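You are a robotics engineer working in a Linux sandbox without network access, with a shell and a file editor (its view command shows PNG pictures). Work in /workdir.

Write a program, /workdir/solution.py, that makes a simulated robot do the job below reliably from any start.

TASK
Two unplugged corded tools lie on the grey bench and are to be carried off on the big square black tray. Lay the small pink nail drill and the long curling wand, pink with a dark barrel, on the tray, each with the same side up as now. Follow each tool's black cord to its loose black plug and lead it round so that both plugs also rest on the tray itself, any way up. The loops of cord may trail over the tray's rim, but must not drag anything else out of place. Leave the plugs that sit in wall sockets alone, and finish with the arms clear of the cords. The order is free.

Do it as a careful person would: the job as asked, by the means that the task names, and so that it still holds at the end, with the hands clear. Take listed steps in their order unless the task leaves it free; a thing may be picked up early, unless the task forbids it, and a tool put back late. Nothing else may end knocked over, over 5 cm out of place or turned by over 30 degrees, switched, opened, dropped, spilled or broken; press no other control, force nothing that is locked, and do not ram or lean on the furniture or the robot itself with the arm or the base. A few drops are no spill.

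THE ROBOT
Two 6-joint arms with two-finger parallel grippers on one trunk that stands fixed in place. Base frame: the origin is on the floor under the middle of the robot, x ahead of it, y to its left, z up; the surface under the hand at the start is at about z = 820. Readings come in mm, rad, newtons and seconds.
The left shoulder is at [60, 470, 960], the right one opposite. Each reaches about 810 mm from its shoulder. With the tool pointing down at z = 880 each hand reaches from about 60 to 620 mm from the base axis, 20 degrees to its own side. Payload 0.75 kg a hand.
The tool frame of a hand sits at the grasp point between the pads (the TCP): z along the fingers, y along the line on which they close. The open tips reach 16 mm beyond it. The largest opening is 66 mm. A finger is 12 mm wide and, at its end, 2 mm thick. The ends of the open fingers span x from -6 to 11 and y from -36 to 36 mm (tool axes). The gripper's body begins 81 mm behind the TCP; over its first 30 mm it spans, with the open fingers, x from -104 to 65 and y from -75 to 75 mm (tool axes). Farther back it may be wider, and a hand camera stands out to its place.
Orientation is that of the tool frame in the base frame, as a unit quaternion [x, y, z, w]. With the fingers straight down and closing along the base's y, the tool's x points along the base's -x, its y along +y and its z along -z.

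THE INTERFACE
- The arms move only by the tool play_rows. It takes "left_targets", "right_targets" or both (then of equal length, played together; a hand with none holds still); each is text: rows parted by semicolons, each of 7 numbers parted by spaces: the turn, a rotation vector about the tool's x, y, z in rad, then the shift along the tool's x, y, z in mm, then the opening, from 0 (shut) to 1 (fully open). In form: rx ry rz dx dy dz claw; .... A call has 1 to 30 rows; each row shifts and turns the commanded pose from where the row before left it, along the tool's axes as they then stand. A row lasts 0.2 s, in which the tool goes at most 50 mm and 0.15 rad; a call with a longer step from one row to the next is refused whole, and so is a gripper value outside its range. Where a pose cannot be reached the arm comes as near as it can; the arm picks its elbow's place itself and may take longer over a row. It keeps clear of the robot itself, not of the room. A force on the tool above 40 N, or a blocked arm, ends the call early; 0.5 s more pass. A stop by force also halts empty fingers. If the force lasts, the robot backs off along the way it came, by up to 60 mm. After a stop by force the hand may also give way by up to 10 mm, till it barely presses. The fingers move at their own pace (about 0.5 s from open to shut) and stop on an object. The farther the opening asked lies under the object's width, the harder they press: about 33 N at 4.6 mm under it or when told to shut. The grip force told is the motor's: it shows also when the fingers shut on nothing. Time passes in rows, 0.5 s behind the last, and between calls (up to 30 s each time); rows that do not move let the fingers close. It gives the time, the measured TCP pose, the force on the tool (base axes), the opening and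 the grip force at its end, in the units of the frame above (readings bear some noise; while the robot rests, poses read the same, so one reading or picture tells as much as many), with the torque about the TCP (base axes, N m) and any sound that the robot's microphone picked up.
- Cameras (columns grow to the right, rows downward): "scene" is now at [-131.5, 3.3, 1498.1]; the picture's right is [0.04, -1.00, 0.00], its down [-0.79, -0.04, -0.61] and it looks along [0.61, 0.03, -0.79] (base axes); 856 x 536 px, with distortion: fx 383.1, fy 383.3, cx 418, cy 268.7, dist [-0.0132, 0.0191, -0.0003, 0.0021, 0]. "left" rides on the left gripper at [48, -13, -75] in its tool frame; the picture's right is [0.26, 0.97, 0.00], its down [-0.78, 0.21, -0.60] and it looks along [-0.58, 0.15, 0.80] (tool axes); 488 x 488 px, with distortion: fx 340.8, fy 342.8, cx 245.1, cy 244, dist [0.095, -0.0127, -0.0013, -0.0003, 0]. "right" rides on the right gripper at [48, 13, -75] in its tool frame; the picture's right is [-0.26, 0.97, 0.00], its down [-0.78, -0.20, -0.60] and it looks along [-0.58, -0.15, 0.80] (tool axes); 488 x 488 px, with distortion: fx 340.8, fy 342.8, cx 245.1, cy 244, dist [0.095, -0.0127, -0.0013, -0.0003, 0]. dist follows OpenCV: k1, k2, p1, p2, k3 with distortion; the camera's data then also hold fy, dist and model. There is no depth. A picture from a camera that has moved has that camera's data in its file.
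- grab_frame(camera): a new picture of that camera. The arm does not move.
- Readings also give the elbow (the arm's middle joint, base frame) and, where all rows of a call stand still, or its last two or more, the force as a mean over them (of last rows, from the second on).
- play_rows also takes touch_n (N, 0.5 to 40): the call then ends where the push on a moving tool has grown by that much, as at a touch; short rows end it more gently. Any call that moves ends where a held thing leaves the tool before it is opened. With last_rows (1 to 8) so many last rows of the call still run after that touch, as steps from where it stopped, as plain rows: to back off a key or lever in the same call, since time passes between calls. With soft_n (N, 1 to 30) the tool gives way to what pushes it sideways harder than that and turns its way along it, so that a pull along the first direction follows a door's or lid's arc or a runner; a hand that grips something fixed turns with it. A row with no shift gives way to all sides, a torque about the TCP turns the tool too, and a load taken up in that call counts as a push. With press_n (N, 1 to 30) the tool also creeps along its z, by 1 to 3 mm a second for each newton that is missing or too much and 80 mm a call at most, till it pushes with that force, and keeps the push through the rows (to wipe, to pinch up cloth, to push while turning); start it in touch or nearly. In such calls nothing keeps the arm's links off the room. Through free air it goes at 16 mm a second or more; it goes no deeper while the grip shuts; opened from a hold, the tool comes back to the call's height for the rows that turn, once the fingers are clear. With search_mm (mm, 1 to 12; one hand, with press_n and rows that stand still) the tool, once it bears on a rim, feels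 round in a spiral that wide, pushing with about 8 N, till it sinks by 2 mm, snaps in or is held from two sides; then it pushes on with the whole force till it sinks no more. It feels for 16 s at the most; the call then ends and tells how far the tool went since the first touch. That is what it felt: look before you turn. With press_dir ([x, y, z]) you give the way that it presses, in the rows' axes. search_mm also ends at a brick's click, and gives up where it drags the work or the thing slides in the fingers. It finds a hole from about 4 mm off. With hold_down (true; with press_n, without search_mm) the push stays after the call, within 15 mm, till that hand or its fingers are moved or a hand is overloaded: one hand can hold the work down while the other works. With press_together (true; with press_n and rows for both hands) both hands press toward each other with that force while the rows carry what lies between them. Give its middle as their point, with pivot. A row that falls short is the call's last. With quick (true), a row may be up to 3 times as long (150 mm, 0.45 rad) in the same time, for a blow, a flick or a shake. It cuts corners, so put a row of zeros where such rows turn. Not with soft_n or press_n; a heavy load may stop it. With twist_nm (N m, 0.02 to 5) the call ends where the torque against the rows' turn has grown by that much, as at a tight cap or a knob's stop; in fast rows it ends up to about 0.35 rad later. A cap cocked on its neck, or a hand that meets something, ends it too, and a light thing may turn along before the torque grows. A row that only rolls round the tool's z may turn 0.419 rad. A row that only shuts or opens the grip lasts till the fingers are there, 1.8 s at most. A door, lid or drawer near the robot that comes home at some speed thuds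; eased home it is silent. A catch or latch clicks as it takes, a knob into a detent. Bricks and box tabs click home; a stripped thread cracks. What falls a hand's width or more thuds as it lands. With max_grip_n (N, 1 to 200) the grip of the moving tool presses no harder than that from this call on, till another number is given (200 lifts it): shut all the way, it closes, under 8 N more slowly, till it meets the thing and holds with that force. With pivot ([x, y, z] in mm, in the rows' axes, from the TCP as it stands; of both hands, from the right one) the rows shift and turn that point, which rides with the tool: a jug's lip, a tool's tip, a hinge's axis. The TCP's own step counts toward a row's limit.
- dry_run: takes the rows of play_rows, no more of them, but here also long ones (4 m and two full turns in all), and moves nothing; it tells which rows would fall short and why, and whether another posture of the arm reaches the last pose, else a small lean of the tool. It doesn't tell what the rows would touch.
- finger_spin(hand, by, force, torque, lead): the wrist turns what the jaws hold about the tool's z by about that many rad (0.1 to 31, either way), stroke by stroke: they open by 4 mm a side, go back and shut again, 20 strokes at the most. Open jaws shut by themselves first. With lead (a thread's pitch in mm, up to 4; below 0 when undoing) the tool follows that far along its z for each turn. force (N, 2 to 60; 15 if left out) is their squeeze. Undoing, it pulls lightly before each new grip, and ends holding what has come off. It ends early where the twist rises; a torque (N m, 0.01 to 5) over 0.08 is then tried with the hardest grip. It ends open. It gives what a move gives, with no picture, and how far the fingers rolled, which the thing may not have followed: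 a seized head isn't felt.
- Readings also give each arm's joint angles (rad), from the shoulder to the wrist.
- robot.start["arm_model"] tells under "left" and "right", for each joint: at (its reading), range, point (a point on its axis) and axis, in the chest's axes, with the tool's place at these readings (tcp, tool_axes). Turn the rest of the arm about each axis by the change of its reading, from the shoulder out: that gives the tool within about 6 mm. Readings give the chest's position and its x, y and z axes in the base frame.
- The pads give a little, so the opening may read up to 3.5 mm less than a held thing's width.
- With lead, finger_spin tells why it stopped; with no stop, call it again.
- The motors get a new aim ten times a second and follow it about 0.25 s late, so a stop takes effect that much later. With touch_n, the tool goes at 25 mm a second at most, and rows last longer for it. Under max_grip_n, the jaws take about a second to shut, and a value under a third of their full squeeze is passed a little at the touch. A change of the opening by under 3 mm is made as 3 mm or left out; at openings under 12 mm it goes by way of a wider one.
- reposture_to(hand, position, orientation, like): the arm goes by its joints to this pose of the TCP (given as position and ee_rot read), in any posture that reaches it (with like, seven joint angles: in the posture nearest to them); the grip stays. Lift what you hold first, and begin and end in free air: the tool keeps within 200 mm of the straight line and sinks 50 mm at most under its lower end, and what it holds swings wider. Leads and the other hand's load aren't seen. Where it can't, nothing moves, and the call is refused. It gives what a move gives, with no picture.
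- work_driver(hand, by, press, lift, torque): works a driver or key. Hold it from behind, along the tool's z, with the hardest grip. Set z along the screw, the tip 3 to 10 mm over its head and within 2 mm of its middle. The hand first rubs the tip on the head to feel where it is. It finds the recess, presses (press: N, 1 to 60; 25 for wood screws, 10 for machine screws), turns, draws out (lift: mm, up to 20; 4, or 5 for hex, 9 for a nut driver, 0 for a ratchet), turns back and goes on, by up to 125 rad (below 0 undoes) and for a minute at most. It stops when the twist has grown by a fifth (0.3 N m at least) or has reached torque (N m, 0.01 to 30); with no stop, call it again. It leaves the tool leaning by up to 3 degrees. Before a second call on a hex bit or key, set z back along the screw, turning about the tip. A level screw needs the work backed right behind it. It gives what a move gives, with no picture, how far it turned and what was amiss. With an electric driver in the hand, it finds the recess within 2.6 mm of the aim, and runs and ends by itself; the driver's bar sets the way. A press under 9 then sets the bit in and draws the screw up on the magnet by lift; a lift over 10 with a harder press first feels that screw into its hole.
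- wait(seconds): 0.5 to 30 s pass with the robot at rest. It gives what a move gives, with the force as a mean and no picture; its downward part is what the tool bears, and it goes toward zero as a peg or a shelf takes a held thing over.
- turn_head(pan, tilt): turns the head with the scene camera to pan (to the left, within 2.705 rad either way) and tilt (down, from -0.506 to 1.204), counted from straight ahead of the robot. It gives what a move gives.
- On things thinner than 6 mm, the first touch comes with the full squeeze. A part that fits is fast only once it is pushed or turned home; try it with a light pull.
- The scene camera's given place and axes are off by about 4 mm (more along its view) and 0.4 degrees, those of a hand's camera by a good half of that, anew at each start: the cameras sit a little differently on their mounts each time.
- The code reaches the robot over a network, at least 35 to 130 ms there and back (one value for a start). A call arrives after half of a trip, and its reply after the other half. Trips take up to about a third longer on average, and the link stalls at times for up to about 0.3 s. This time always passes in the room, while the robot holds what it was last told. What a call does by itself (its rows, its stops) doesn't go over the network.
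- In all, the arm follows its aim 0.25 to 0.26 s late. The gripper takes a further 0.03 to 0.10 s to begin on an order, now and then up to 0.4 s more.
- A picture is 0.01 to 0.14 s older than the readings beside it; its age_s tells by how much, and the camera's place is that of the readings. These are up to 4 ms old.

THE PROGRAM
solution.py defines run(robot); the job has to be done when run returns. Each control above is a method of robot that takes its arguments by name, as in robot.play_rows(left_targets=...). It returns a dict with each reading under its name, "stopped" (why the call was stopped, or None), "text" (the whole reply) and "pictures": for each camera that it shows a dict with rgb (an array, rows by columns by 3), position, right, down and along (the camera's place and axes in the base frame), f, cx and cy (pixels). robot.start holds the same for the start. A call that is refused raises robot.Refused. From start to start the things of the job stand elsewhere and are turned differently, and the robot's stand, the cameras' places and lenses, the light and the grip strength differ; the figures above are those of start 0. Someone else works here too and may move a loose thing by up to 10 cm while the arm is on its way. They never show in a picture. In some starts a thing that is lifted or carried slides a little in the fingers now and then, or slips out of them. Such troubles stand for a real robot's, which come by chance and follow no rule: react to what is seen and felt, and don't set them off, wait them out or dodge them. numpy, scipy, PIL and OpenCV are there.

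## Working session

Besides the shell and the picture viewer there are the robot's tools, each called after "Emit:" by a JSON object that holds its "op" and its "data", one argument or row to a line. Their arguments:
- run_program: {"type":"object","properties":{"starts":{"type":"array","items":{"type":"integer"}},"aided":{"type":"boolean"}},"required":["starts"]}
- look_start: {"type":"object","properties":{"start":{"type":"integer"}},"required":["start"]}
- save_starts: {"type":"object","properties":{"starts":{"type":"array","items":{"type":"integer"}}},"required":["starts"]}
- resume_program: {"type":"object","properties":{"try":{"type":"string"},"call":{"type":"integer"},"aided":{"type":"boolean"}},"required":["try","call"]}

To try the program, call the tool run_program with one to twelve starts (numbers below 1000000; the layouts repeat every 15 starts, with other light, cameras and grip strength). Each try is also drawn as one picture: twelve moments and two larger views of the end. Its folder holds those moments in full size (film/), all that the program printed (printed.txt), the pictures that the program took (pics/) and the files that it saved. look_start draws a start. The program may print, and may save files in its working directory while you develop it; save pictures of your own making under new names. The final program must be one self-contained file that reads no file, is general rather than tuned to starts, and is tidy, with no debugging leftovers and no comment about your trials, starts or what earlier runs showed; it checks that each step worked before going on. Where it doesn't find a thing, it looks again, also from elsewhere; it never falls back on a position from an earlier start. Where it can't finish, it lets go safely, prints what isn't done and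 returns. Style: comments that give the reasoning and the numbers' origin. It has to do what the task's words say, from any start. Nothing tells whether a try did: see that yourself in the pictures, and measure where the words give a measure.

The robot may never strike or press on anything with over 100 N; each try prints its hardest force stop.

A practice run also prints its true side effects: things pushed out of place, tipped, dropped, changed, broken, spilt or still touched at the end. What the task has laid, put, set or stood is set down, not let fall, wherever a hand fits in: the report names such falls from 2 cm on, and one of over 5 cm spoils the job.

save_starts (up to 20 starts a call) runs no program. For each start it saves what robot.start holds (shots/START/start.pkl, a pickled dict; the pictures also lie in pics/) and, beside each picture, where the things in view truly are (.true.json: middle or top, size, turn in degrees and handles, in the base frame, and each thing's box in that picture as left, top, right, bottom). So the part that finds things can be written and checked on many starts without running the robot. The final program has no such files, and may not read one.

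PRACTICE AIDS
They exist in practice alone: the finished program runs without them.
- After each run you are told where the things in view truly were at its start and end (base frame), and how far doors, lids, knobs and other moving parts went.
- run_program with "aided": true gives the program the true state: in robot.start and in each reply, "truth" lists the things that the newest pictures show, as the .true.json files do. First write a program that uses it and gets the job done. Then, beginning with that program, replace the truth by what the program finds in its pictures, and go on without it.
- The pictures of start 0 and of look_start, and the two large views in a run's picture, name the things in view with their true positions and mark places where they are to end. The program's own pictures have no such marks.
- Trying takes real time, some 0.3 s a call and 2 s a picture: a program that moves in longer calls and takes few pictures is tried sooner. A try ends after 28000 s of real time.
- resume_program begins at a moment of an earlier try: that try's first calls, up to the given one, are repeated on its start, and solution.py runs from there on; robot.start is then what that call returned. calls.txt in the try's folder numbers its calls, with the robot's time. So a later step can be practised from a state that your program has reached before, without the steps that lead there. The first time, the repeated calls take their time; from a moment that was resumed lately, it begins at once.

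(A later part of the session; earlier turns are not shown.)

```bash
cd /workdir/dev && cat parts/50_survey.py parts/75_plan.py
```

```text
# ---------------------------------------------------------------- the survey

class NotFound(Exception):
    pass


class Survey:
    """All that one picture of the head camera shows.

    What the robot has done and seen since the last one helps to settle doubts, as where
    the two cords run together: `expected` holds, for each tool, points of its cord up to
    the plug's middle; `sighted` the pose of its plug, if a hand camera has seen that;
    `missed` places where a hand camera has found nothing.
    """

    def __init__(self, picture, expected=(), sighted=(), missed=()):
        middle = (GRID[..., 0] > 260) & (GRID[..., 0] < 700) & (np.abs(GRID[..., 1]) < 540)
        self.view = view = View(picture, GRID[middle][::13] + BENCH_Z * UP)
        self.find_boxes()
        self.tools, pink = {}, view.pink
        covered = np.zeros(view.shape, np.float32)
        for shape in (WAND, DRILL):
            self.tools[shape] = pose = find_tool(view, shape, self.tray, pink * (1 - covered))
            if pose is None:
                raise NotFound("the " + shape.name)
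            covered = np.maximum(covered, cv2.dilate(view.mask(parts_of(shape, pose)), np.ones((3, 3))))
        # 1/11 rad is twice a plug's width, as the head sees it.
        self.rubber, behind = rubber_image(view, self.tray, int(picture["f"] / 11) | 1, self.big, covered)
        self.covered = covered
        free = middle.any(1, keepdims=True) & ~grown(view.from_above(covered, TRACE_Z) > 0.5, 14)
        self.clips = {colour: pose for colour in CLIP_HUES if (pose := find_clip(view, colour, free))}
        hidden = view.from_above(np.max([covered, view.gaudy, pink], 0), TRACE_Z) > 0.4
        costs = step_costs(view, self.rubber, behind, self.tray, hidden, self.front_edge)
        blobs = [(score - 0.3 * any(length(centre - place) < 25 for place in missed), centre)
                 for score, centre in plug_candidates(view, self.rubber, behind)]
        self.follow_cords(costs, blobs, expected, sighted)

    def find_boxes(self):
        view = self.view
        self.front_edge = find_front_edge(view)
        # The robot's own dark base shows in front of the bench.
        big = view.mask([rounded_box((0, -700, BENCH_Z), (self.front_edge - 2, 700, BENCH_Z + 2), 1)])
        self.tray = find_box(view, view.dark, TRAY_SIZE, np.maximum(big, view.pink))
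        if self.tray is None:
            raise NotFound("the tray")
        big = np.maximum(big, view.mask([self.tray.place(standing_box(TRAY_SIZE))]))
        lilac = ramp(blur(view.blue + view.red, 1), 0.02, 0.06) * ramp(view.blue, 0.0, 0.025)
        self.mixer = find_box(view, lilac, MIXER_SIZE, big)
        depth = distance_to(view.from_above(lilac, BENCH_Z + MIXER_SIZE[2]) < 0.5)[MAP_X < 800]
        if self.mixer is None and depth.max() > 30:     # burnt out, all but the disc near its front
            self.mixer = Pose(GRID[np.unravel_index(depth.argmax(), depth.shape)] + (58, 0, BENCH_Z), 0)
        self.scale = find_box(view, view.dark, SCALE_SIZE, big)
        if self.scale is not None:
            big = np.maximum(big, view.mask([self.scale.place(standing_box(SCALE_SIZE))]))
        self.big = ramp(blur(big, 0.7), 0.1, 0.6)

    def follow_cords(self, costs, blobs, expected, sighted):
        """Trace each tool's cord to each blob that could be a plug, and keep the best pair."""
        view, options = self.view, []
        for shape, pose in self.tools.items():
            hint, ends = None, [(score, centre, None) for score, centre in blobs if score > 0.2]
            if shape in expected:
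                hint = view.at_height(expected[shape], TRACE_Z)
                ends = [(score - 0.3 * ramp(length(centre - expected[shape][-1]), 20, 140), centre, None)
                        for score, centre, _ in ends]
            if shape in sighted:
                ends = [(1.0, sighted[shape].position, sighted[shape].yaw)]
            trace = Trace(costs, view.at_height(pose.place(shape.anchor), TRACE_Z), CORD_LENGTH[shape], hint)
            options.append([])
            for score, centre, yaw in ends:
                cost, line = trace.line_to(view.at_height(centre, TRACE_Z), yaw)
                options[-1].append((cost - 20 * score, centre, line))
        pairs = [(a, b) for a in options[0] for b in options[1] if length(a[1] - b[1]) > 30]
        if not pairs:
            raise NotFound("a plug")
        note("pairs", [(round(float(a[0] + b[0]), 1), a[1][:2].round().tolist(), b[1][:2].round().tolist()) for a, b in sorted(pairs, key=lambda p: p[0][0] + p[1][0])[:3]])  #DEV
        self.plugs, self.lines, self.doubts = {}, {}, {}
        vote = (2 * self.rubber - 1) * (1 - self.covered) * np.maximum(1 - self.big, tray_floor(view, self.tray))
        for shape, (cost, centre, line) in zip(self.tools, min(pairs, key=lambda pair: pair[0][0] + pair[1][0])):
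            if outside(self.tray, TRAY_SIZE, centre) < 0:
                centre = view.at_height(centre, TRAY_FLOOR + PLUG.rest)
            yaw = heading(view.at_height(centre, TRACE_Z) - line[-1])
            self.plugs[shape] = (sighted[shape] if shape in sighted else
                                 fit_plug(view, vote, Pose(centre, yaw), yaw + np.array([-0.3, 0.3]), 0.05)[0])
            # A clear cord and plug cost about -13; a line forced through to a shadow, over 0.
            self.lines[shape], self.doubts[shape] = line, max(cost + 2, 0)

    def tray_in(self, picture):
        """The tray's pose in a later picture from the same head pose, with an arm in the way.
        The tray can't be where the bench shows, nor where another dark thing was before."""
        view = View(picture, self.bare_bench(), self.view.grey)
        before = view.mask([self.tray.place(standing_box(TRAY_SIZE))])
        possible = np.maximum(ramp(view.light, 0.8, 0.62), view.pink) * np.maximum(before, 1 - self.view.dark)
        return fit_box(view, 2 * possible - 1, TRAY_SIZE, self.tray, 8)

    def bare_bench(self):
        """Points of the bench's top with nothing on or near them."""
        view = self.view
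        plain = (np.abs(blur(view.light, 1) - 1) < 0.2) & (np.maximum(view.pink, view.gaudy) < 0.3)
        bare = (distance_to(view.from_above(plain, BENCH_Z) < 0.5) > 16) & (GRID[..., 0] < 760)
        return GRID[::3, ::3][bare[::3, ::3]] + BENCH_Z * UP

    def crossed(self, shape):
        """Whether this tool's cord runs across the other tool, over it or under it."""
        other = other_tool(shape)
        footprint = discs_at(other, self.tools[other].position, self.tools[other].yaw)
        return gaps(as_discs(self.lines[shape]), footprint).min() < 0

    def on_tray(self, shape):
        """Whether this tool, and whether its plug, lies inside the rim and on no other thing."""
        things = [(s, pose) for s in self.tools for s, pose in ((s, self.tools[s]), (PLUG, self.plugs[s]))]
        answers = []
        for kind, pose in ((shape, self.tools[shape]), (PLUG, self.plugs[shape])):
            discs = discs_at(kind, pose.position, pose.yaw)
            # Of two things that overlap, the smaller one counts as lying on top.
            under = [discs_at(s, p.position, p.yaw) for s, p in things
                     if p is not pose and s.size[0] >= kind.size[0]]
            answers.append(tray_margin(self.tray, kind, discs) > -6
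                           and all(gaps(discs[:1] if kind is PLUG else discs, d).min() > -12 for d in under))
        return answers
# ---------------------------------------------------------------- planning
# Costs are rough risks: about 1 for any move at all, 10 for a sure failure.

# A move is a row of numbers: which end of the cord (0 tool, 1 plug) and which arm; whether
# the hand is turned by half a turn, whether the thing turns the long way round, and whether
# it is first led round the scale; the fingers' lean along the thing, and across it at the
# start and at the goal; the goal; the heights over the start, midway and over the goal; the
# midway point's shift and extra turn.
(END, SIDE, FLIP, LONG_WAY, LED_ROUND, PITCH, ROLL, GOAL_ROLL, GOAL_X, GOAL_Y, GOAL_YAW,
 LIFT, VIA_Z, DESCENT, VIA_X, VIA_Y, VIA_YAW) = range(17)
MUTATION = np.array([[0, 0, 0, 0, 0, .05, .02, .02, 5, 5, .05, 20, 25, 10, 25, 25, .15],
                     [0, 0, 0, 0, 0, .08, .04, .06, 12, 12, .25, 35, 40, 25, 40, 40, .3]])
CLEARANCE = 62.0    # lifts a thing's underside over the tallest of the others, 45 mm
HOVER = np.array([25.0, 0.0, -100.0])   # from here, in its own axes, the hand has a thing in full view
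HOPELESS = 60.0     # no plan that costs as much is tried
BASE_EDGE = 200.0   # a loop that comes nearer than this touches the robot's base


def hand_paths(bench, shape, positions, yaws, moves, spacing=None, count=None):
    """The TCP's positions and axes along each move of things that lie at these poses."""
    m = moves.T
    spin = wrap(m[GOAL_YAW] - yaws)
    spin = spin - 2 * np.pi * np.sign(spin) * m[LONG_WAY]
    goal = np.stack([m[GOAL_X], m[GOAL_Y], np.zeros_like(spin)], -1)
    # A thing that is held rolled lands on one foot, some 20 mm from its middle.
    goal[:, 2] = (np.where(outside(bench.survey.tray, TRAY_SIZE, goal) < 0, TRAY_FLOOR, BENCH_Z)
                  + shape.rest + 20 * np.abs(m[GOAL_ROLL]))
    start, goal = positions + turn_z(yaws) @ shape.grasp, goal + turn_z(yaws + spin) @ shape.grasp
    ends = np.stack([np.c_[start, yaws, m[ROLL]], np.c_[goal, yaws + spin, m[GOAL_ROLL]]], 1)
    corners = np.array([[1, 0], [1, 0], [0.5, 0.5], [0, 1], [0, 1]]) @ ends
    corners[:, 1:4, 2] += moves[:, [LIFT, VIA_Z, DESCENT]]
    corners[:, 2, [0, 1, 3]] += moves[:, [VIA_X, VIA_Y, VIA_YAW]]
    if m[LED_ROUND].all():
        corners = corners[:, [0, 1] + [1] * len(bench.way_round) + [2, 3, 4]]
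        corners[:, 2:-3, :3] = bench.way_round
    legs = np.diff(corners, axis=1)
    spans = length(legs * (1, 1, 1, 110, 110)) + 1e-6
    count = count or int(spans.sum(1).max() / spacing) + 2
    run = np.outer(spans.sum(1), np.linspace(0, 1, count))[..., None] - (np.cumsum(spans, 1) - spans)[:, None]
    path = corners[:, :1] + np.clip(run / spans[:, None], 0, 1) @ legs
    held = turn(np.outer(m[PITCH], (0, 1, 0))) @ turn_z(np.pi * m[FLIP]) @ DOWN
    axes = turn_z(path[..., 3]) @ turn(path[..., 4:] * (1, 0, 0)) @ held[:, None]
    return path[..., :3], within_reach(m[SIDE][:, None], path[..., :3], axes)


def hand_path(bench, shape, pose, move):
    """Like hand_paths(), for one move, in steps that the arm can follow."""
    positions, axes = hand_paths(bench, shape, pose.position[None], np.array([pose.yaw]), move[None], spacing=15)
    return positions[0], axes[0]


class Futures(Cords):
    """Cords, each with the poses of its two ends and the moves that led there."""

    FIELDS = Cords.FIELDS + ("places", "yaws", "moves", "cost")

    def __init__(self, shape, poses, points):
        super().__init__(shape, poses[0], points)
        self.places = np.array([[pose.position for pose in poses]])
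        self.yaws = np.array([[pose.yaw for pose in poses]])
        self.moves, self.cost = np.zeros((1, 0, 17)), np.zeros(1)

    def feelers(self):
        """Points every half link along the cords; the last is at the plug's underside."""
        nodes = self.nodes()
        points = np.repeat(nodes, 2, 1)[:, :-1]
        points[:, 1::2] = (nodes[:, 1:] + nodes[:, :-1]) / 2
        points[:, -1, 2] -= self.radii[-1] - CORD_RADIUS
        return points


class History:
    """What the robot remembers of one cord."""

    def __init__(self):
        self.first_rest = None  # the shape in which it first lay
        self.plan = ()          # what is left of the last plan
        self.last_end = None    # the end that was moved last
        self.detours = 0        # moves that brought nothing onto the tray
        self.misses = 0         # grasps in a row that came to nothing
        self.pinned = False     # whether the other tool has come to lie on it
        self.touch_ups = 2      # moves that may yet be spent on its loop or on freeing it


class Planner:
    """Searches for up to three moves that bring one tool and its plug onto the tray."""

    def __init__(self, survey, shape, history, rng, wand=None):
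        """`wand` is where the wand is going to lie, if the drill goes first."""
        self.shapes, self.tray, self.wand = (shape, PLUG), survey.tray, wand
        self.bench, self.front_edge = Bench(survey, shape), survey.front_edge
        self.history, self.rng = history, rng
        self.goes_first = not all(survey.on_tray(other_tool(shape)))
        self.done = np.array(survey.on_tray(shape))
        poses = survey.tools[shape], survey.plugs[shape]
        self.now = now = Futures(shape, poses, self.bench.cord)
        if history.first_rest is None:
            history.first_rest = now.rest
        now.rest = np.float32(turn(MEMORY * turn_between(now.rest, history.first_rest)) @ now.rest)
        for _ in range(3):
            now.settle(self.bench.ground, pull=np.float32(30))
        now.stuck = now.nodes()[..., :2]

    def random_moves(self, end, count, staging):
        """Moves onto the tray or, for staging, to some other place on the bench."""
        rng, moves = self.rng, np.zeros((count, 17))
        shape, m = self.shapes[end], moves.T

        def sometimes(share, values):
            return values * (rng.random(values.shape[-1]) < share)

        m[END], m[SIDE], m[FLIP] = end, rng.choice([-1, 1], count), rng.choice(2, count)
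        m[LONG_WAY], m[GOAL_YAW] = rng.random(count) < 0.12, rng.uniform(-np.pi, np.pi, count)
        m[PITCH] = rng.normal(0, 0.3 - 0.1 * end, count)
        for column in (ROLL, GOAL_ROLL):
            m[column] = sometimes(0.3, rng.uniform(-0.26, 0.26, count))
        m[[LIFT, VIA_Z]] = CLEARANCE + sometimes(0.4 + 0.4 * end, rng.uniform(0, 160 + 140 * end, (2, count)))
        m[[VIA_X, VIA_Y, VIA_YAW]] = sometimes(0.6, rng.normal(0, (80, 80, 0.4), (count, 3)).T)
        goals = self.tray.place(rng.uniform(-110, 110, (count, 3)))
        if staging:
            goals = (self.now.places[0, end] * 2 + self.tray.position) / 3 + rng.normal(0, 120, (count, 3))
        elif shape is WAND:     # it only fits along a diagonal; its middle is 80 mm up its axis
            m[GOAL_YAW] = self.tray.yaw + (rng.choice(4, count) + 0.5) * np.pi / 2 + rng.normal(0, 0.08, count)
            goals = (self.tray.position - along(m[GOAL_YAW]) * rng.normal(80, 10, (count, 1))
                     + rng.normal(0, 7, (count, 3)))
        moves[:, [GOAL_X, GOAL_Y]] = goals[:, :2]
        # Some go high above a point of the cord first, which lifts it off what it lies round.
        over = rng.random(count) < 0.15 + 0.15 * end
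        via = self.now.nodes()[0, rng.integers(LINKS, size=count)] - (self.now.places[0, end] + goals) / 2
        via += np.c_[rng.normal(0, 60, (count, 2)), rng.uniform(120 + 60 * end, 300 + 300 * end, count)]
        moves[np.ix_(over, [VIA_X, VIA_Y, VIA_Z])] = via[over]
        m[DESCENT] = CLEARANCE + sometimes(0.5, rng.random(count) * (m[VIA_Z] - CLEARANCE))
< truncated lines 253-278 >
..., 2, 2].clip(-1, 1)), np.abs(axes[:, [0, -1], 2, 1])
        dip = np.abs((turned[:, -1, 2] * along(yaws)).sum(-1))
        cost = strain(moves[:, SIDE, None], positions, axes) + (0.8 * lean ** 2 + 8 * ramp(lean, 0.7, 1.0)).sum(1)
        # A tool has to land nearly level, or it tips over; a plug may land any way up.
        limits = {DRILL: (0.26, 0.1), WAND: (0.2, 0.04), PLUG: (0.6, 0.6)}[shape]
        cost += ((roll / limits[0]) ** 2).sum(1) * 0.7 + (dip / limits[1]) ** 2
        if count == 2:
            return cost
        hovers = positions[:, [0, -1]] + axes[:, [0, -1]] @ HOVER
        hands = (np.hstack([positions, hovers])[:, :, None]
                 + HAND_POINTS @ np.hstack([axes, axes[:, [0, -1]]]).swapaxes(-1, -2))
        underside = (shape.discs * (1, 1, 0) - shape.rest * UP - shape.grasp) @ turn_z(yaws).swapaxes(1, 2)
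        load = positions[:, :, None] + underside[:, None] @ turned.swapaxes(-1, -2)
        aloft = positions[..., 2] > positions[:, [0, -1], 2].max(1, keepdims=True) + CLEARANCE - 8
        cost += self.bench.bumping(hands, 10) + self.bench.bumping(load + ~aloft[..., None, None] * 1e3 * UP, 18)
        # Should it slip, it had better fall onto the bare bench.
        cost += 3 * ramp(positions[..., 0] - self.front_edge, 70, 0).mean(1)
        cost += 30 * self.bench.drag[cell_of(positions)].mean(1)
        return cost

    def advance(self, futures, end, moves):
        """Play these moves on the model, in place, and add what they cost."""
        shape, bench, f = self.shapes[end], self.bench, futures
        f.cost = f.cost + 1 + self.goal_cost(f, end, moves) + self.hand_cost(f, end, moves, 14)
        last_end = f.moves[0, -1, END] if f.moves.size else self.history.last_end
        f.moves = np.hstack([f.moves, moves[:, None]])
        steps = 56 if moves[0, LED_ROUND] else 28 + 8 * end
        positions, axes = hand_paths(bench, shape, f.places[:, end], f.yaws[:, end], moves, count=steps)
        f.cost += ((0.002 if end else 0.008) * (positions[..., 2].max(1) - positions[:, 0, 2] - CLEARANCE)
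                   + 0.0005 * length(np.diff(positions, axis=1)).sum(1))      # low and short is safest
        turned = axes @ axes[:, :1].swapaxes(-1, -2)
        point, frame = (f.nodes()[:, -1], f.frames[:, -1]) if end else (f.root, f.root_axes)
        points = np.float32(positions + (turned @ (point - positions[:, 0])[:, None, :, None])[..., 0])
        frames = np.float32(turned @ frame[:, None])
        tool, before, plug_before = discs_at(self.shapes[0], f.places[:, 0], f.yaws[:, 0]), f.feelers(), f.nodes()[:, -1]
        hanging = before[..., 0].min(1) < self.front_edge - 20
        if not end:     # only the plug can be lifted high enough to take a loop off the scale
            f.cost += 8 * bench.lasso(before)
        if end != last_end:     # where a cord crosses its tool, what was moved last lies on top
            f.cost += 4 * ramp(gaps(as_discs(before[:, 4:]), tool).min(1), 0, -8)
        for k in range(1, steps):
            if not end:
                f.root, f.root_axes = points[:, k], frames[:, k]
            f.settle(bench.ground, (points[:, k], frames[:, k]) if end else None)
            after = f.feelers()
            f.cost += bench.rubbing(before, after)
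            f.cost += bench.nearing(before, after)
            if end:     # the cord must not sweep its own tool along
                low = ramp(after[:, 4::2, 2] - BENCH_Z, 45, 25) * (gaps(as_discs(after[:, 4::2]), tool[:, ::2]) < 8)
                f.cost += 0.02 * (low * length(after - before)[:, 4::2]).max(1)
            f.cost += 0.1 * ramp(after[..., 0].min(1), BASE_EDGE, BASE_EDGE - 100) * (k > 16)
            f.cost += 0.2 * ramp(length(f.moments()[:, 1:]).max(1), 9e4, 2e5) + ramp(f.tension[:, 8], 900, 3000)
            f.cost += 2 * ramp(f.shove, 400, 2400)      # 1 N is some 1400 mm of cord
            before = after
        f.cost += self.release_cost(f, end)
        for _ in range(3):
            f.settle(bench.ground)
        f.cost += bench.rubbing(before, f.feelers())
        if not end:
            f.places[:, 0, :2], f.yaws[:, 0] = moves[:, [GOAL_X, GOAL_Y]], moves[:, GOAL_YAW]
            # Near the bench's edge, a plug that is dragged may fall. The model has no loops
            # that hang over that edge; they pull on the plug far sooner.
            dragged = ramp(length(f.nodes()[:, -1] - plug_before), 10, 100)
            plug, tool = discs_at(PLUG, f.nodes()[:, -1], f.yaws[:, 1]), discs_at(shape, f.places[:, 0], f.yaws[:, 0])
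            f.cost += 6 * dragged ** 0.5 * ramp(gaps(plug, tool).min(1), 60, 0)     # or slide under its tool
            f.cost += dragged + 8 * ramp(plug_before[:, 0] - self.front_edge, 200, 40) * np.maximum(dragged, hanging)
        f.places[:, 1, :2] += (f.nodes()[:, -1] - plug_before)[:, :2]
        f.yaws[:, 1] = heading(f.frames[:, -1, :, 0])
        f.cost += self.resting_cost(f)
        return f

    def release_cost(self, futures, end):
        """Will the strained cord roll or turn its tool, or fling its plug, once that is let go?
        The limits are the model's figures at which the real cords begin to."""
        moments = futures.moments()
        roll, _, yaw = np.abs(moments[:, :1] @ futures.root_axes)[:, 0].T / (2 if self.shapes[0] is WAND else 1)
        cost = 3 * ramp(roll, 8e3, 3e4) ** 2
        cost += 2 * ramp(yaw, 2e4, 1e5) ** 2
        # A cord that has to climb over a neighbour within its first 140 mm levers its tool up.
        climbs = ramp(gaps(as_discs(futures.feelers()[:, :4]), self.bench.others), 15, -10)
        cost += (climbs * (4, 3.5, 2.5, 1)).max(1)
        cost += 2 * ramp(length(moments[:, -1]), 2e4, 1e5) * end
        cost += (futures.energy() / 5e4) ** 2
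        return cost

    def resting_cost(self, futures):
        """What is amiss with the way in which cord and plug lie after a move."""
        feelers, plug = futures.feelers(), futures.places[:, 1]
        tool = discs_at(self.shapes[0], futures.places[:, 0], futures.yaws[:, 0])
        cord = as_discs(feelers)
        return (4.0 * self.bench.lasso(feelers)
                + 1.0 * ramp(gaps(cord[:, 4:], tool).min(1), 10, -5)
                + 1.5 * ramp(length((feelers[:, :-6] - plug[:, None])[..., :2]).min(1), 50, 25)
                + (2.0 if self.goes_first else 0.7) * ramp(gaps(cord, self.bench.others).min(1), 25, 0)
                + 0.5 * ramp(gaps(cord, self.bench.other_cord).min(1), 25, 5)
                + 4.0 * ramp(plug[:, 0] - min(self.front_edge + 30, self.now.places[0, 1, 0] - 5), 0, -25))

    def final_cost(self, futures):
        """What is amiss if this is how the pair is left."""
        nodes = np.hstack([futures.places[:, :1], futures.nodes()])
        nearest = nodes[:, 1:, 0].min(1) - BASE_EDGE
        cost = 4 * ramp(nearest, 75, 0) ** 2 + 3 * ramp(nearest, 0, -100)
        cost += 3 * ramp(nodes[..., 2].max(1) - BENCH_Z, 80, 250)   # a high arch may yet fall over
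        inside = ramp(outside(self.tray, TRAY_SIZE, nodes), 10, -20)
        cost += 0.05 * inside.sum(1)
        if self.goes_first:     # the wand parts the tray: its own plug goes right, the drill left
            origin, yaw = ((self.wand.position[None], np.array([self.wand.yaw])) if self.wand is not None
                           else (futures.places[:, 0], futures.yaws[:, 0]))
            left = along(yaw + np.pi / 2) * np.sign(np.cos(yaw))[:, None]
            offset = ((nodes - origin[:, None]) * left[:, None]).sum(-1)
            trespass = inside * (ramp(offset, 10, 50) if self.shapes[0] is WAND else ramp(offset, 50, 10))
            cost += 0.5 * trespass.sum(1) + 2.5 * trespass[:, [0, -1]].sum(1)
        return cost

    def missing(self, futures):
        """For each future and each end of the cord, how surely it is not yet on the tray."""
        off = np.stack([ramp(tray_margin(self.tray, shape, discs_at(shape, futures.places[:, end],
                                                                    futures.yaws[:, end])), 6, -12)
                        for end, shape in enumerate(self.shapes)], 1)
        moved = (futures.moves[..., END, None] == (0, 1)).any(1)
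        unchanged = length(futures.places - self.now.places) < 8
        return np.where(moved, off, np.where(self.done, off * ~unchanged, 1.0))

    def total(self, futures):
        return futures.cost + self.final_cost(futures) + 8 * self.missing(futures).sum(1)

    def promise(self, futures):
        """Like total(), for plans that are still to be continued."""
        return futures.cost + 0.3 * self.final_cost(futures) + 2 * self.missing(futures).sum(1)

    def branch(self, parents, end, staging, count):
        """So many futures one move on, sifted by the cheap tests first; or None."""
        moves = self.random_moves(end, 120 * count, staging)
        moves[:, LED_ROUND] = end and parents is self.now and self.bench.lasso(parents.feelers())[0] > 0.3
        index = self.rng.integers(len(parents.cost), size=len(moves))
        cost = 0.6 * self.rng.gumbel(size=len(moves))       # keeps the choice varied
        tests = ((self.goal_cost, 30), (lambda *a: self.hand_cost(*a, 2), 4), (lambda *a: self.hand_cost(*a, 14), 1))
        for test, keep in tests:
            cost = cost + test(SimpleNamespace(places=parents.places[index], yaws=parents.yaws[index]), end, moves)
            best = np.argsort(cost)[:min(keep * count, (cost < 20).sum())]
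            cost, moves, index = cost[best], moves[best], index[best]
            if not len(best):
                return None
        return self.advance(parents.take(index), end, moves)

    def replay(self, plans):
        """Play whole plans, all with the same order of ends, each on a slightly different cord."""
        futures = self.now.take(np.zeros(len(plans), int))
        futures.stiffness *= np.float32(self.rng.lognormal(0, 0.3, len(plans)))
        futures.friction *= np.float32(self.rng.lognormal(0, 0.3, futures.friction.shape))
        futures.rest = np.float32(turn(self.rng.normal(0, 0.04, (len(plans), LINKS, 3))) @ futures.rest)
        for moves in plans.swapaxes(0, 1):
            self.advance(futures, int(moves[0, END]), moves)
        return futures

    def judge(self, plans, measure, repeats):
        """The least cost, as a mean over so many cords, and the eight best plans in order."""
        costs = np.nan_to_num(measure(self.replay(np.repeat(plans, repeats, 0))), nan=HOPELESS)
        costs = np.minimum(costs, HOPELESS).reshape(-1, repeats).mean(1)
        return costs.min(), plans[np.argsort(costs)[:8]]

    def breed(self, plans, measure):
        """Mix and vary good plans once, and judge the outcome."""
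        rng, ends = self.rng, plans[0, :, END].astype(int)
        varied, mates = plans[rng.integers(len(plans), size=(2, 64))]
        alike = ((varied == mates)[..., :PITCH].all(-1)
                 & (np.abs(varied - mates)[..., GOAL_YAW] < 0.7) & (rng.random(varied.shape[:2]) < 0.5))
        varied[alike] = (varied[alike] + mates[alike]) / 2
        varied += (rng.normal(size=varied.shape) * MUTATION[ends] * rng.lognormal(0, 0.5, (64, len(ends), 1))
                   * (rng.random(varied.shape) < 0.35))
        varied[..., LIFT:DESCENT + 1] = np.maximum(varied[..., LIFT:DESCENT + 1], CLEARANCE)
        plans = np.vstack([plans, self.judge(varied, measure, 1)[1]])
        return self.judge(plans, measure, 3)

    def step_off(self):
        """The best single move of the tool to some place that is off the other cord."""
        def measure(futures):
            tool = discs_at(self.shapes[0], futures.places[:, 0], futures.yaws[:, 0])
            return self.promise(futures) + 12 * ramp(gaps(tool, self.bench.other_cord).min(1), 25, 0)

        options = [(HOPELESS, [()])]
        for futures in filter(None, (self.branch(self.now, 0, staging, 150) for staging in (False, True))):
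            options.append(self.breed(futures.moves[np.argsort(measure(futures))[:8]], measure))
        return min(options, key=lambda option: option[0])[1][0]

    def explore(self, effort):
        """A beam search. For each promising order of ends: (cost, the best plans)."""
        found, level, bound = [], [self.now], HOPELESS
        for _ in range(3):
            children = []
            for parents in level:
                order = parents.moves[0, :, END].tolist()
                lacking = self.missing(parents).min(0) > 0.9
                for end, staging in ((0, False), (1, False), (0, True), (1, True)):
                    left = lacking[1 - end] + int(staging)
                    if (len(order) + 1 + left > 3 or parents.cost.min() + 1.4 * (1 + left) > bound
                            or staging and (end in order or not lacking[end])):
                        continue
                    futures = self.branch(parents, end, staging, effort * (110 if lacking[end] else 60))
                    if futures is None:
                        continue
                    measure = self.promise if left else self.total
                    cost, plans = self.judge(futures.moves[np.argsort(measure(futures))[:12]], measure, 2)
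                    if not left:
                        found.append((cost, plans))
                        bound = min(bound, cost)
                    elif not order:     # a first move that is hard to get right is worth refining
                        better = plans
                        for _ in range(4 * (effort - 1)):
                            better = self.breed(better, measure)[1]
                        plans = np.vstack([plans, better])
                    children.append(self.replay(plans))
            level = sorted(children, key=lambda f: (self.missing(f).min(0) > 0.9).sum())
        return found

    def search(self):
        """(cost, moves) of the best plan found; no moves if the pair is best left as it is.
        The riskier the best plan so far, the longer the search goes on."""
        def ranked(entries):
            return sorted(entries, key=lambda entry: entry[0])

        best = (self.total(self.now)[0] if self.done.all() else HOPELESS, [()])
        kept = [(0.0, self.history.plan[None])] if len(self.history.plan) else []
        for effort in (1, 2, 3):
            herds = kept + ranked(self.explore(effort))[:3]
            for size in np.repeat((4, 3, 2, 1, 1), (effort + 2) // 2):
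                herds = ranked(self.breed(plans, self.total) for _, plans in herds[:size])
                herds = [herd for herd in herds if herd[0] < 1.3 * herds[0][0]]
            kept = ranked(self.judge(plans, self.total, 10) for _, plans in herds)[:1]
            best = ranked([best] + kept)[0]
            note("  attempt", [(round(float(c), 1), p[0, :, END].astype(int).tolist()) for c, p in kept])  #DEV
            if best[0] < 2.5 * (~self.done).sum() + 2 * effort:
                break
        return best[0], best[1][0]
```

```bash
cd /workdir/dev && cat parts/30_find.py parts/55_close.py parts/70_bench.py
```

```text
# ---------------------------------------------------------------- finding the tray and the tools

def find_front_edge(view):
    """The x of the bench's front edge: where, coming from the robot, grey takes over."""
    plain = (view.light > 0.72) & (np.abs(view.red) < 0.1) & (np.abs(view.blue) < 0.1)
    share = view.from_above(plain, BENCH_Z)[:, np.abs(MAP_Y) < 450].mean(1)
    return MAP_X[np.argmax(ndimage.median_filter(share, 9) > 0.4)] + 3.0


def find_box(view, image, size, unknown):
    """The pose of a low box of this size, or None: a rectangle in which `image` is high
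    just inside the border and low just outside. `unknown` pixels vote neither way."""
    seen = view.from_above(image * (1 - unknown) + 0.3 * unknown, BENCH_Z + 0.6 * size[2])[::2, ::2]
    span = np.arange(-240.0, 241.0, 2 * CELL)
    offsets = np.stack(np.meshgrid(span, span, [0.0], indexing="ij"), -1)[:, :, 0]
    best = (0.0, 0.0, 0.0, 0.0)
    limit = 45 if size[0] == size[1] else 90
    for yaw in np.radians(np.arange(-limit, limit, 4.5)):
        reach = outside(Pose((0, 0, 0), yaw), size, offsets)
        inner, outer = (reach > -22) & (reach < -4), (reach > 4) & (reach < 22)
        score = cv2.filter2D(seen, -1, inner / inner.sum() - outer / outer.sum())
        score[:, np.abs(MAP_Y[::2]) > 640] = 0      # the parked hands
        i, j = np.unravel_index(score.argmax(), score.shape)
        best = max(best, (score[i, j], MAP_X[2 * i], MAP_Y[2 * j], yaw))
    if best[0] < 0.52:      # a corner of any larger thing makes under 0.5
        return None
    return fit_box(view, (2 * image - 1) * (1 - unknown), size, Pose((best[1], best[2], BENCH_Z), best[3]), 3)


def fit_box(view, vote, size, start, step):
    """Fit a low box's silhouette. Where the votes leave it open, it stays at `start`."""
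    corners = standing_box(size)

    def pose_of(p):
        return Pose(start.position + (p[0], p[1], 0), start.yaw + p[2] / TRAY_HALF)

    return pose_of(climb(lambda p: view.overlap(vote, [pose_of(p).place(corners)]) - 5 * length(p),
                         np.zeros(3), [step] * 3)[1])


def tool_likeness(view, shape, pink, centres, yaw):
    """How well a tool with this heading matches at each centre; about 1 for the tool."""
    def mean(image, xs, ys, z=0.0):
        offsets = np.array([(x, y, z) for x in xs for y in ys], float) @ turn_z(yaw).T
        return view.sample(image, centres[:, None] + offsets).mean(1)

    half = shape.size[0] / 2
    spine = np.linspace(8 - half, half - 8, 9)
    score = (mean(pink, spine, (-8, 0, 8)) - 0.5 * mean(pink, spine, (-30, 30))
             - 0.3 * mean(pink, (-half - 14, half + 18), (-5, 5)))
    depth = mean(view.red, spine, (-4, 4))
    if shape is WAND:
        return (score + 0.5 * (mean(view.dark, range(100, 200, 20), (-5, 5)) - 1)
                + 0.4 * (mean(pink, (218, 224), (-4, 4)) - 0.6) - 4 * np.maximum(depth - 0.16, 0))
    brown_bit = ramp(mean(view.red - view.blue, (101, 106, 111), (0,)), 0.06, 0.2)
    gaudy = mean(view.gaudy, np.linspace(-100, 100, 11), (-40, -20, 0, 20, 40))  # the hair clips
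    return score + 0.25 * brown_bit - 4 * np.maximum(0.17 - depth, 0) - 1.5 * gaudy


def fit_tool(view, shape, vote, start, free_height):
    """Fit the silhouette of a thing's coloured parts. Returns the pose and the share of
    the silhouette that has the colour."""
    parts = [shape.body] + {DRILL: [], WAND: [WAND_TIP], CLIP: CLIP_LEVER}[shape]
    area = view.mask([start.place(p) for p in parts]).sum()
    bright = ramp(view.light, 0.55, 0.75) * (vote < 0)      # where the barrel can't be

    def pose_of(p):
        moved = start.place((p[0], p[1], 0.0))
        return Pose(view.at_height(moved, moved[2] + p[2]), start.yaw + p[3])

    def score(p):
        # The height is known to some 6 mm; the silhouette's size may correct that.
        doubt = 0.01 * area * (p[2] / 6) ** 2
        if shape is WAND:
            doubt += 0.6 * view.overlap(bright, [pose_of(p).place(WAND_BARREL)])
        return view.overlap(vote, [pose_of(p).place(part) for part in parts]) - doubt

    pose = pose_of(climb(score, np.zeros(4), (6, 4, 4 * free_height, 0.04))[1])
    placed = [pose.place(part) for part in parts]
    seen = max(view.overlap(vote != 0, placed), 0.4 * area, 1.0)
    return pose, view.overlap(vote > 0, placed) / seen


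def find_tool(view, shape, tray, pink):
    """A tool's pose from the head camera, or None."""
    z = BENCH_Z + shape.rest
    core = blur(view.from_above(pink, z), 2.5) > 0.3
    core[(MAP_X < 150) | (MAP_X > 820)] = False
    centres = GRID[::2, ::2][core[::2, ::2]] + z * UP
    if not len(centres):
        return None
    yaws = np.radians(np.arange(-180, 180, 3))
    scores = np.array([tool_likeness(view, shape, pink, centres, yaw) for yaw in yaws])
    k, n = np.unravel_index(scores.argmax(), scores.shape)
    if scores[k, n] < 0.5:
        return None
    centre = centres[n]
    if np.abs(tray.local(centre)[:2]).max() < TRAY_HALF:
        centre = view.at_height(centre, TRAY_FLOOR + shape.rest)
    return fit_tool(view, shape, 2 * pink - 0.9, Pose(centre, yaws[k]), False)[0]


def find_clip(view, colour, allowed, free_height=False):
    """The pose of the hair clip of this colour inside a mask of the map, or None."""
    chroma = np.dstack([view.red, view.blue]) / (blur(view.light, 0.7) + 0.1)[..., None]
    image = ramp(length(chroma), 0.1, 0.24) * ramp(np.abs(wrap(heading(chroma) - CLIP_HUES[colour])), 0.36, 0.26)
    vote = np.where(length(chroma) > 0.17, 1.4 * image - 0.4, 2 * image - 1)    # other clips may hide it
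    labels, count = ndimage.label(grown((view.from_above(image, TRACE_Z) > 0.5) & allowed, 6))
    fits = []
    for points in (GRID[labels == label + 1] for label in range(count)):
        spreads, ways = np.linalg.eigh(np.cov(points[:, :2].T))
        if 20 < spreads[1] ** 0.5 < 42 and spreads[0] < 0.3 * spreads[1]:   # a bar 70 to 145 mm long
            middle = points.mean(0) + (BENCH_Z + CLIP.rest) * UP
            fits += [fit_tool(view, CLIP, vote, Pose(middle, heading(way)), free_height)
                     for way in (ways[:, 1], -ways[:, 1])]
    return max((pose for pose, share in fits if share > 0.5), default=None,
               key=lambda pose: view.overlap(vote, parts_of(CLIP, pose)))
# ---------------------------------------------------------------- close looks with a hand camera

def edge_images(view):
    """For 12 directions across an edge, how clear an edge each pixel has. A step of 15 %
    in brightness counts in full, so a plug on the tray counts as much as on the bench."""
    angles, images = np.arange(12) * np.pi / 12, 0.0
    for channel in (np.log(view.light + 0.05), 2.0 * view.red / (blur(view.light, 1) + 0.1)):
        down, right = np.gradient(blur(channel, 1.3))
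        across = np.abs([right * np.cos(a) + down * np.sin(a) for a in angles])
        images = np.maximum(images, np.tanh(np.maximum(across - np.roll(across, 6, 0) - 0.008, 0) / 0.035))
    return images


def outline_of(view, parts):
    """Pixels along the silhouette of two convex parts, and the direction across it at each."""
    hulls = [cv2.convexHull(view.project(part).astype(np.float32))[:, 0] for part in parts]
    pixels, directions = [], []
    for hull, other, count in zip(hulls, hulls[::-1], (61, 31)):
        ring = resample(np.vstack([hull, hull[:1]]), count)
        middles = (ring[1:] + ring[:-1]) / 2
        free = [cv2.pointPolygonTest(other, tuple(point), False) < 0 for point in middles]
        pixels.append(middles[free])
        directions.append(np.round(heading(np.diff(ring, axis=0))[free] * 12 / np.pi + 6).astype(int) % 12)
    return np.vstack(pixels), np.concatenate(directions)


def plug_close_up(view, expected, spread):
    """The plug's pose and a measure of the match (over 0.5 for a plug), from its outline.
    `spread` is how far in mm it may lie from where it is expected."""
    edges = edge_images(view)
    not_rubber = blur(np.maximum(ramp(view.light, 0.6, 0.95), view.gaudy), 2)
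    filling = 0.6 * PLUG.body[::13]
    pixel = length(expected.position - view.eye) / view.lens["f"]
    shifts = np.stack(np.meshgrid(*[np.arange(-2.5 * spread, 2.5 * spread, 2.0) / pixel] * 2), -1).reshape(-1, 2)

    def match(pose, images, shift):
        pixels, directions = outline_of(view, parts_of(PLUG, pose))
        limit = np.array(view.shape[::-1]) - 1
        (u, v), (a, b) = (np.clip(p + shift[:, None] + 0.5, 0, limit).astype(int).T
                          for p in (pixels, view.project(pose.place(filling))))
        doubt = (0.02 * (length(shift) * pixel / spread) ** 2 + 0.015 * pose.roll ** 2 + 0.03 * pose.dip ** 2
                 + 0.02 * ((pose.position[2] - expected.position[2]) / 8) ** 2
                 + 0.04 * min(abs(wrap(pose.yaw - expected.yaw)), 1.0))
        return images[directions[:, None], v, u].mean(0) - 0.3 * not_rubber[b, a].mean(0) - doubt

    coarse = np.array([blur(cv2.dilate(image, np.ones((5, 5))), 1.5) for image in edges])
    fine = np.array([blur(cv2.dilate(image, np.ones((3, 3))), 1.2) for image in edges])
    starts = []
    for yaw in expected.yaw + np.radians(np.arange(0, 360, 15)):
        for tilt in ((0.0, 0.0), (-0.6, 0.0), (0.6, 0.0), (1.5, 0.0), (0.0, 0.8)):
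            scores = match(Pose(expected.position, yaw, *tilt), coarse, shifts)
            moved = expected.position + view.axes[:, :2] @ shifts[scores.argmax()] * pixel
            starts.append((scores.max(), *view.at_height(moved, expected.position[2]), yaw, *tilt))

    def pose_of(p):
        return Pose(view.at_height(np.r_[p[:2], expected.position[2]], p[2]), *p[3:])

    def score(p):
        far = 0.02 * (length(p[:2] - expected.position[:2]) / spread) ** 2
        return match(pose_of(p), fine, np.zeros((1, 2)))[0] - far

    value, best = max((climb(score, start[1:], (2, 2, 5, 0.12, 0.25, 0.25), 3)
                       for start in sorted(starts)[-8:]), key=lambda fit: fit[0])
    return pose_of(best), value


def tool_close_up(view, shape, expected):
    """A tool's pose and the share of its silhouette that is pink. Dark pixels may be a
    finger or a cord in front of it, so they count little."""
    hue, lit = blur(view.red / (view.light + 0.1), 1.5), view.light > 0.5
    inside = lit & (view.mask([expected.place(shape.body)]) > 0.5)
    if inside.sum() < 100:
        return expected, 0.0
    # The wand is so pale that the threshold has to come from the picture itself. The
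    # bench beside it catches up to half of its hue.
    plain, full = np.percentile(hue[lit], 30).clip(-0.03, 0.02), np.percentile(hue[inside], 75)
    pink = ramp((hue - plain) / max(full - plain, 0.05), 0.42, 0.68)
    pink *= ramp(view.light, 0.36, 0.5) * (1 - view.gaudy)
    pink[ndimage.binary_fill_holes(pink > 0.9)] = 1     # the switch and the lamp
    return fit_tool(view, shape, (2 * pink - 0.9) * (1 - 0.6 * view.dark), expected, True)


def levelled(view, pose, seen):
    """A fitted place, brought nearer to the height at which the thing was `seen` to lie:
    the silhouette's size is a poor measure of that."""
    height = seen.position[2] + np.clip(0.4 * (pose.position[2] - seen.position[2]), -4, 6)
    return view.at_height(pose.position, height)
# ---------------------------------------------------------------- the bench as one cord meets it

def discs_at(shape, positions, yaws):
    """A thing's footprint as discs (x, y, radius), for one pose or many."""
    return shape.discs @ turn_z(yaws).swapaxes(-1, -2) + (positions * (1, 1, 0))[..., None, :]


def gaps(first, second):
    """For each of the first discs, the gap to the nearest of the second."""
    first, second = first[..., None, :], second[..., None, :, :]
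    return (length(first[..., :2] - second[..., :2]) - first[..., 2] - second[..., 2]).min(-1)


def tray_margin(tray, shape, discs):
    """How far inside the rim a thing lies. A plug's sleeve may stand out over it."""
    discs = discs[..., :1, :] if shape is PLUG else discs
    return (TRAY_INNER - TRAY_HALF - outside(tray, TRAY_SIZE, discs) - discs[..., 2]).min(-1)


def as_discs(nodes):
    return nodes * (1, 1, 0) + (0, 0, CORD_RADIUS)


class Bench:
    """Maps of all but one tool and its plug: the ground on which its cord lies, what
    that cord may drag or catch on, and what the hand has to clear."""

    def __init__(self, survey, shape):
        view, self.survey = survey.view, survey
        self.height, self.drag, self.snag = np.zeros((3,) + GRID.shape[:2], np.float32)
        on_bench = (GRID[..., 0] > survey.front_edge + 20) & (np.abs(GRID[..., 1]) < 740)
        free = on_bench & ~grown(view.from_above(survey.big + survey.covered, TRACE_Z) > 0.5, 14)

        def region(image, radius):
            return opened((view.from_above(image, TRACE_Z) > 0.5) & free, radius)

        # Drag is the cost of each mm that a cord slides on a thing: light ones go along.
        # Snag is the cost of each mm that it presses on into a thing's side.
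        foil = region(ndimage.binary_closing(blur(view.blue, 1.5) < -0.04, iterations=3), 20)
        self.add(grown(foil, 6), 1, drag=0.06)
        coloured = region(view.gaudy, 3)
        coloured |= region(view.pink, 3) & grown(coloured, 45)
        standing = region(view.light > 1.14, 10) & ~grown(foil, 10) | coloured & (GRID[..., 0] > 690)
        if survey.mixer is not None:
            standing &= outside(survey.mixer, MIXER_SIZE, GRID) > 30
        standing &= (GRID[..., 0] > 660) | (np.abs(GRID[..., 1]) > 540) & (GRID[..., 0] > 480)    # not glare
        self.add(grown(standing, 10), 150, drag=0.01)
        self.add(grown(coloured & ~standing, 14), CLIP_HEIGHT, drag=0.06, snag=0.06)
        if survey.mixer is not None:
            self.add(outside(survey.mixer, MIXER_SIZE, GRID) < 8, MIXER_SIZE[2], drag=0.001, snag=0.02)
        rim = outside(survey.tray, TRAY_SIZE, GRID)
        self.add(rim < 6, TRAY_SIZE[2], snag=0.004)
        self.add(rim < -11, TRAY_FLOOR - BENCH_Z)

        other = other_tool(shape)
        self.others = np.vstack([discs_at(s, p.position, p.yaw)
                                 for s, p in ((other, survey.tools[other]), (PLUG, survey.plugs[other]))])
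        self.other_cord = as_discs(survey.lines[other])
        self.add(np.any([grown(marked(self.others[self.others[:, 2] > r - 8]), r) for r in (12, 20, 28)], 0),
                 36, drag=0.01, snag=0.03)

        # For each cell: the ground's height and slope, and the scale's nearest side as a plane.
        lying = blur(self.height * (self.height < 100), 5)
        self.off_scale = GRID[..., 0] + 1e3
        if survey.scale is not None:
            plate = opened(outside(survey.scale, SCALE_SIZE, GRID) < 0, 25)
            self.off_scale = blur(distance_to(plate) - distance_to(~plate), 2)
            self.add(self.off_scale < 8, SCALE_SIZE[2], drag=0.002)
        self.outward = along(heading(np.dstack(np.gradient(self.off_scale))))
        self.ground = np.float32(np.dstack([BENCH_Z + lying, *np.gradient(lying, CELL), self.outward[..., :2],
                                            self.off_scale - (self.outward * GRID).sum(-1)]))
        self.tall = np.where(self.height > 100, 320, self.height)   # any of them may be the lamp
        self.tall[MAP_X < 200] = 20                                 # the robot's base
        self.tall[MAP_X > 800] = 300                                # the row of bottles
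        for side in (1, -1):
            self.tall[length((GRID - shoulder_of(side))[..., :2]) < 100] = 200
        if survey.mixer is not None:
            x, y, _ = np.moveaxis(survey.mixer.local(GRID), -1, 0)
            self.tall[(np.abs(y) < 55) & (x > -140)] = 500          # its head overhangs its foot
            self.add((np.abs(y) < 50) & (x > 50), 500, drag=0.02)
        self.overhung = ramp(distance_to(self.tall > 400), 50, 0)
        self.room = distance_to((self.tall > 0) | ~on_bench)
        self.cord = self.cord_points(shape)
        self.way_round = None if survey.scale is None else self.way_along_cord()

    def add(self, mask, height, drag=0.0, snag=0.0):
        self.height[mask], self.drag[mask], self.snag[mask] = height, drag, snag

    def cord_points(self, shape):
        """The traced cord as the model's nodes: on the ground, and rising to its two ends."""
        survey, view = self.survey, self.survey.view
        tool, plug, line = survey.tools[shape], survey.plugs[shape], survey.lines[shape].copy()
        line[[0, -1]] = view.at_height(np.array([tool.place(shape.anchor), plug.place(PLUG.anchor)]), TRACE_Z)
        points = resample(line, LINKS)[1:]
        cells = cell_of(points)
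        depth = -self.off_scale[cells]
        z = self.ground[cells][:, 0] + CORD_RADIUS
        if depth.max() < 25:    # a cord that only skirts the scale lies beside or behind it
            points += self.outward[cells] * (depth + 6).clip(0)[:, None]
        else:
            z += SCALE_SIZE[2] * ramp(depth, -70, -10)
        z[-3:] = np.maximum(z[-3:], plug.position[2] - np.array([20, 10, 0]))
        z[0] = max(z[0], tool.position[2] - 6)
        return np.vstack([view.at_height(points, z), plug.position])

    def way_along_cord(self):
        """Waypoints that lead the plug back along its cord, above the scale and ever higher.
        The height stays under the length passed, so the cord peels off the bench slack."""
        scale, heights = self.survey.scale, np.array([250.0, 330, 420, 505, 570, 580])
        passed = [250, 370, 460, 540, 620, 740]
        points = scale.local(resample(self.cord[::-1], 760)[passed])
        points = scale.place(np.clip(points, (-np.inf, -SCALE_SIZE[1] / 2, 0), (np.inf, SCALE_SIZE[1] / 2, 0)))
        shoulder = shoulder_of(np.sign(scale.position[1]))
        out = (points - shoulder) * (1, 1, 0)
        reach = np.sqrt((WRIST_REACH + HAND - 35) ** 2 - (BENCH_Z + heights - shoulder[2]) ** 2)
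        return points - unit(out) * (length(out) - reach).clip(0)[:, None] + np.outer(heights, UP)

    def rubbing(self, before, after):
        """The cost of one step of the cords' motion."""
        cells = cell_of(after)
        top, moved = BENCH_Z + self.height[cells], np.maximum(length((after - before)[..., :2]) - 0.5, 0)
        return (moved * (self.drag[cells] * ramp(after[..., 2] - top, 22, 6)
                         + self.snag[cells] * ramp(before[..., 2] - top, -1, -10)
                         + 0.03 * self.overhung[cells] * ramp(after[..., 2] - BENCH_Z, 100, 170))).max(-1)

    def nearing(self, before, after):
        """The cost of a low stretch of cord closing in on the scale sideways, as if to slip under it."""
        cells = cell_of(after)
        outward, tangents = self.outward[cells], unit(np.gradient(after, axis=1))
        closing = (((before - after) * outward).sum(-1) - 0.3).clip(0) * (1 - (tangents * outward).sum(-1) ** 2)
        return 0.15 * (closing * ramp(self.off_scale[cells], 50, 15) * ramp(after[..., 2] - SCALE_TOP, 1, -8)).max(-1)

    def lasso(self, cords):
        """How surely each cord lies round the scale, as seen from the tray."""
        cells = cell_of(cords)
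        beyond = (self.outward[cells] * unit(cords - self.survey.tray.position)).sum(-1)
        return ramp((ramp(cords[..., 2] - SCALE_TOP, 5, -5) * ramp(self.off_scale[cells], 160, 100)
                     * ramp(beyond, 0.2, 0.6)).mean(-1), 0.18, 0.33)

    def bumping(self, points, clearance):
        """The cost of these points of a hand or its load coming near what stands about."""
        room = points[..., 2] - BENCH_Z - self.tall[cell_of(points)]
        return 6 * ramp(room.reshape(len(points), -1).min(1), clearance, clearance - 25)
```

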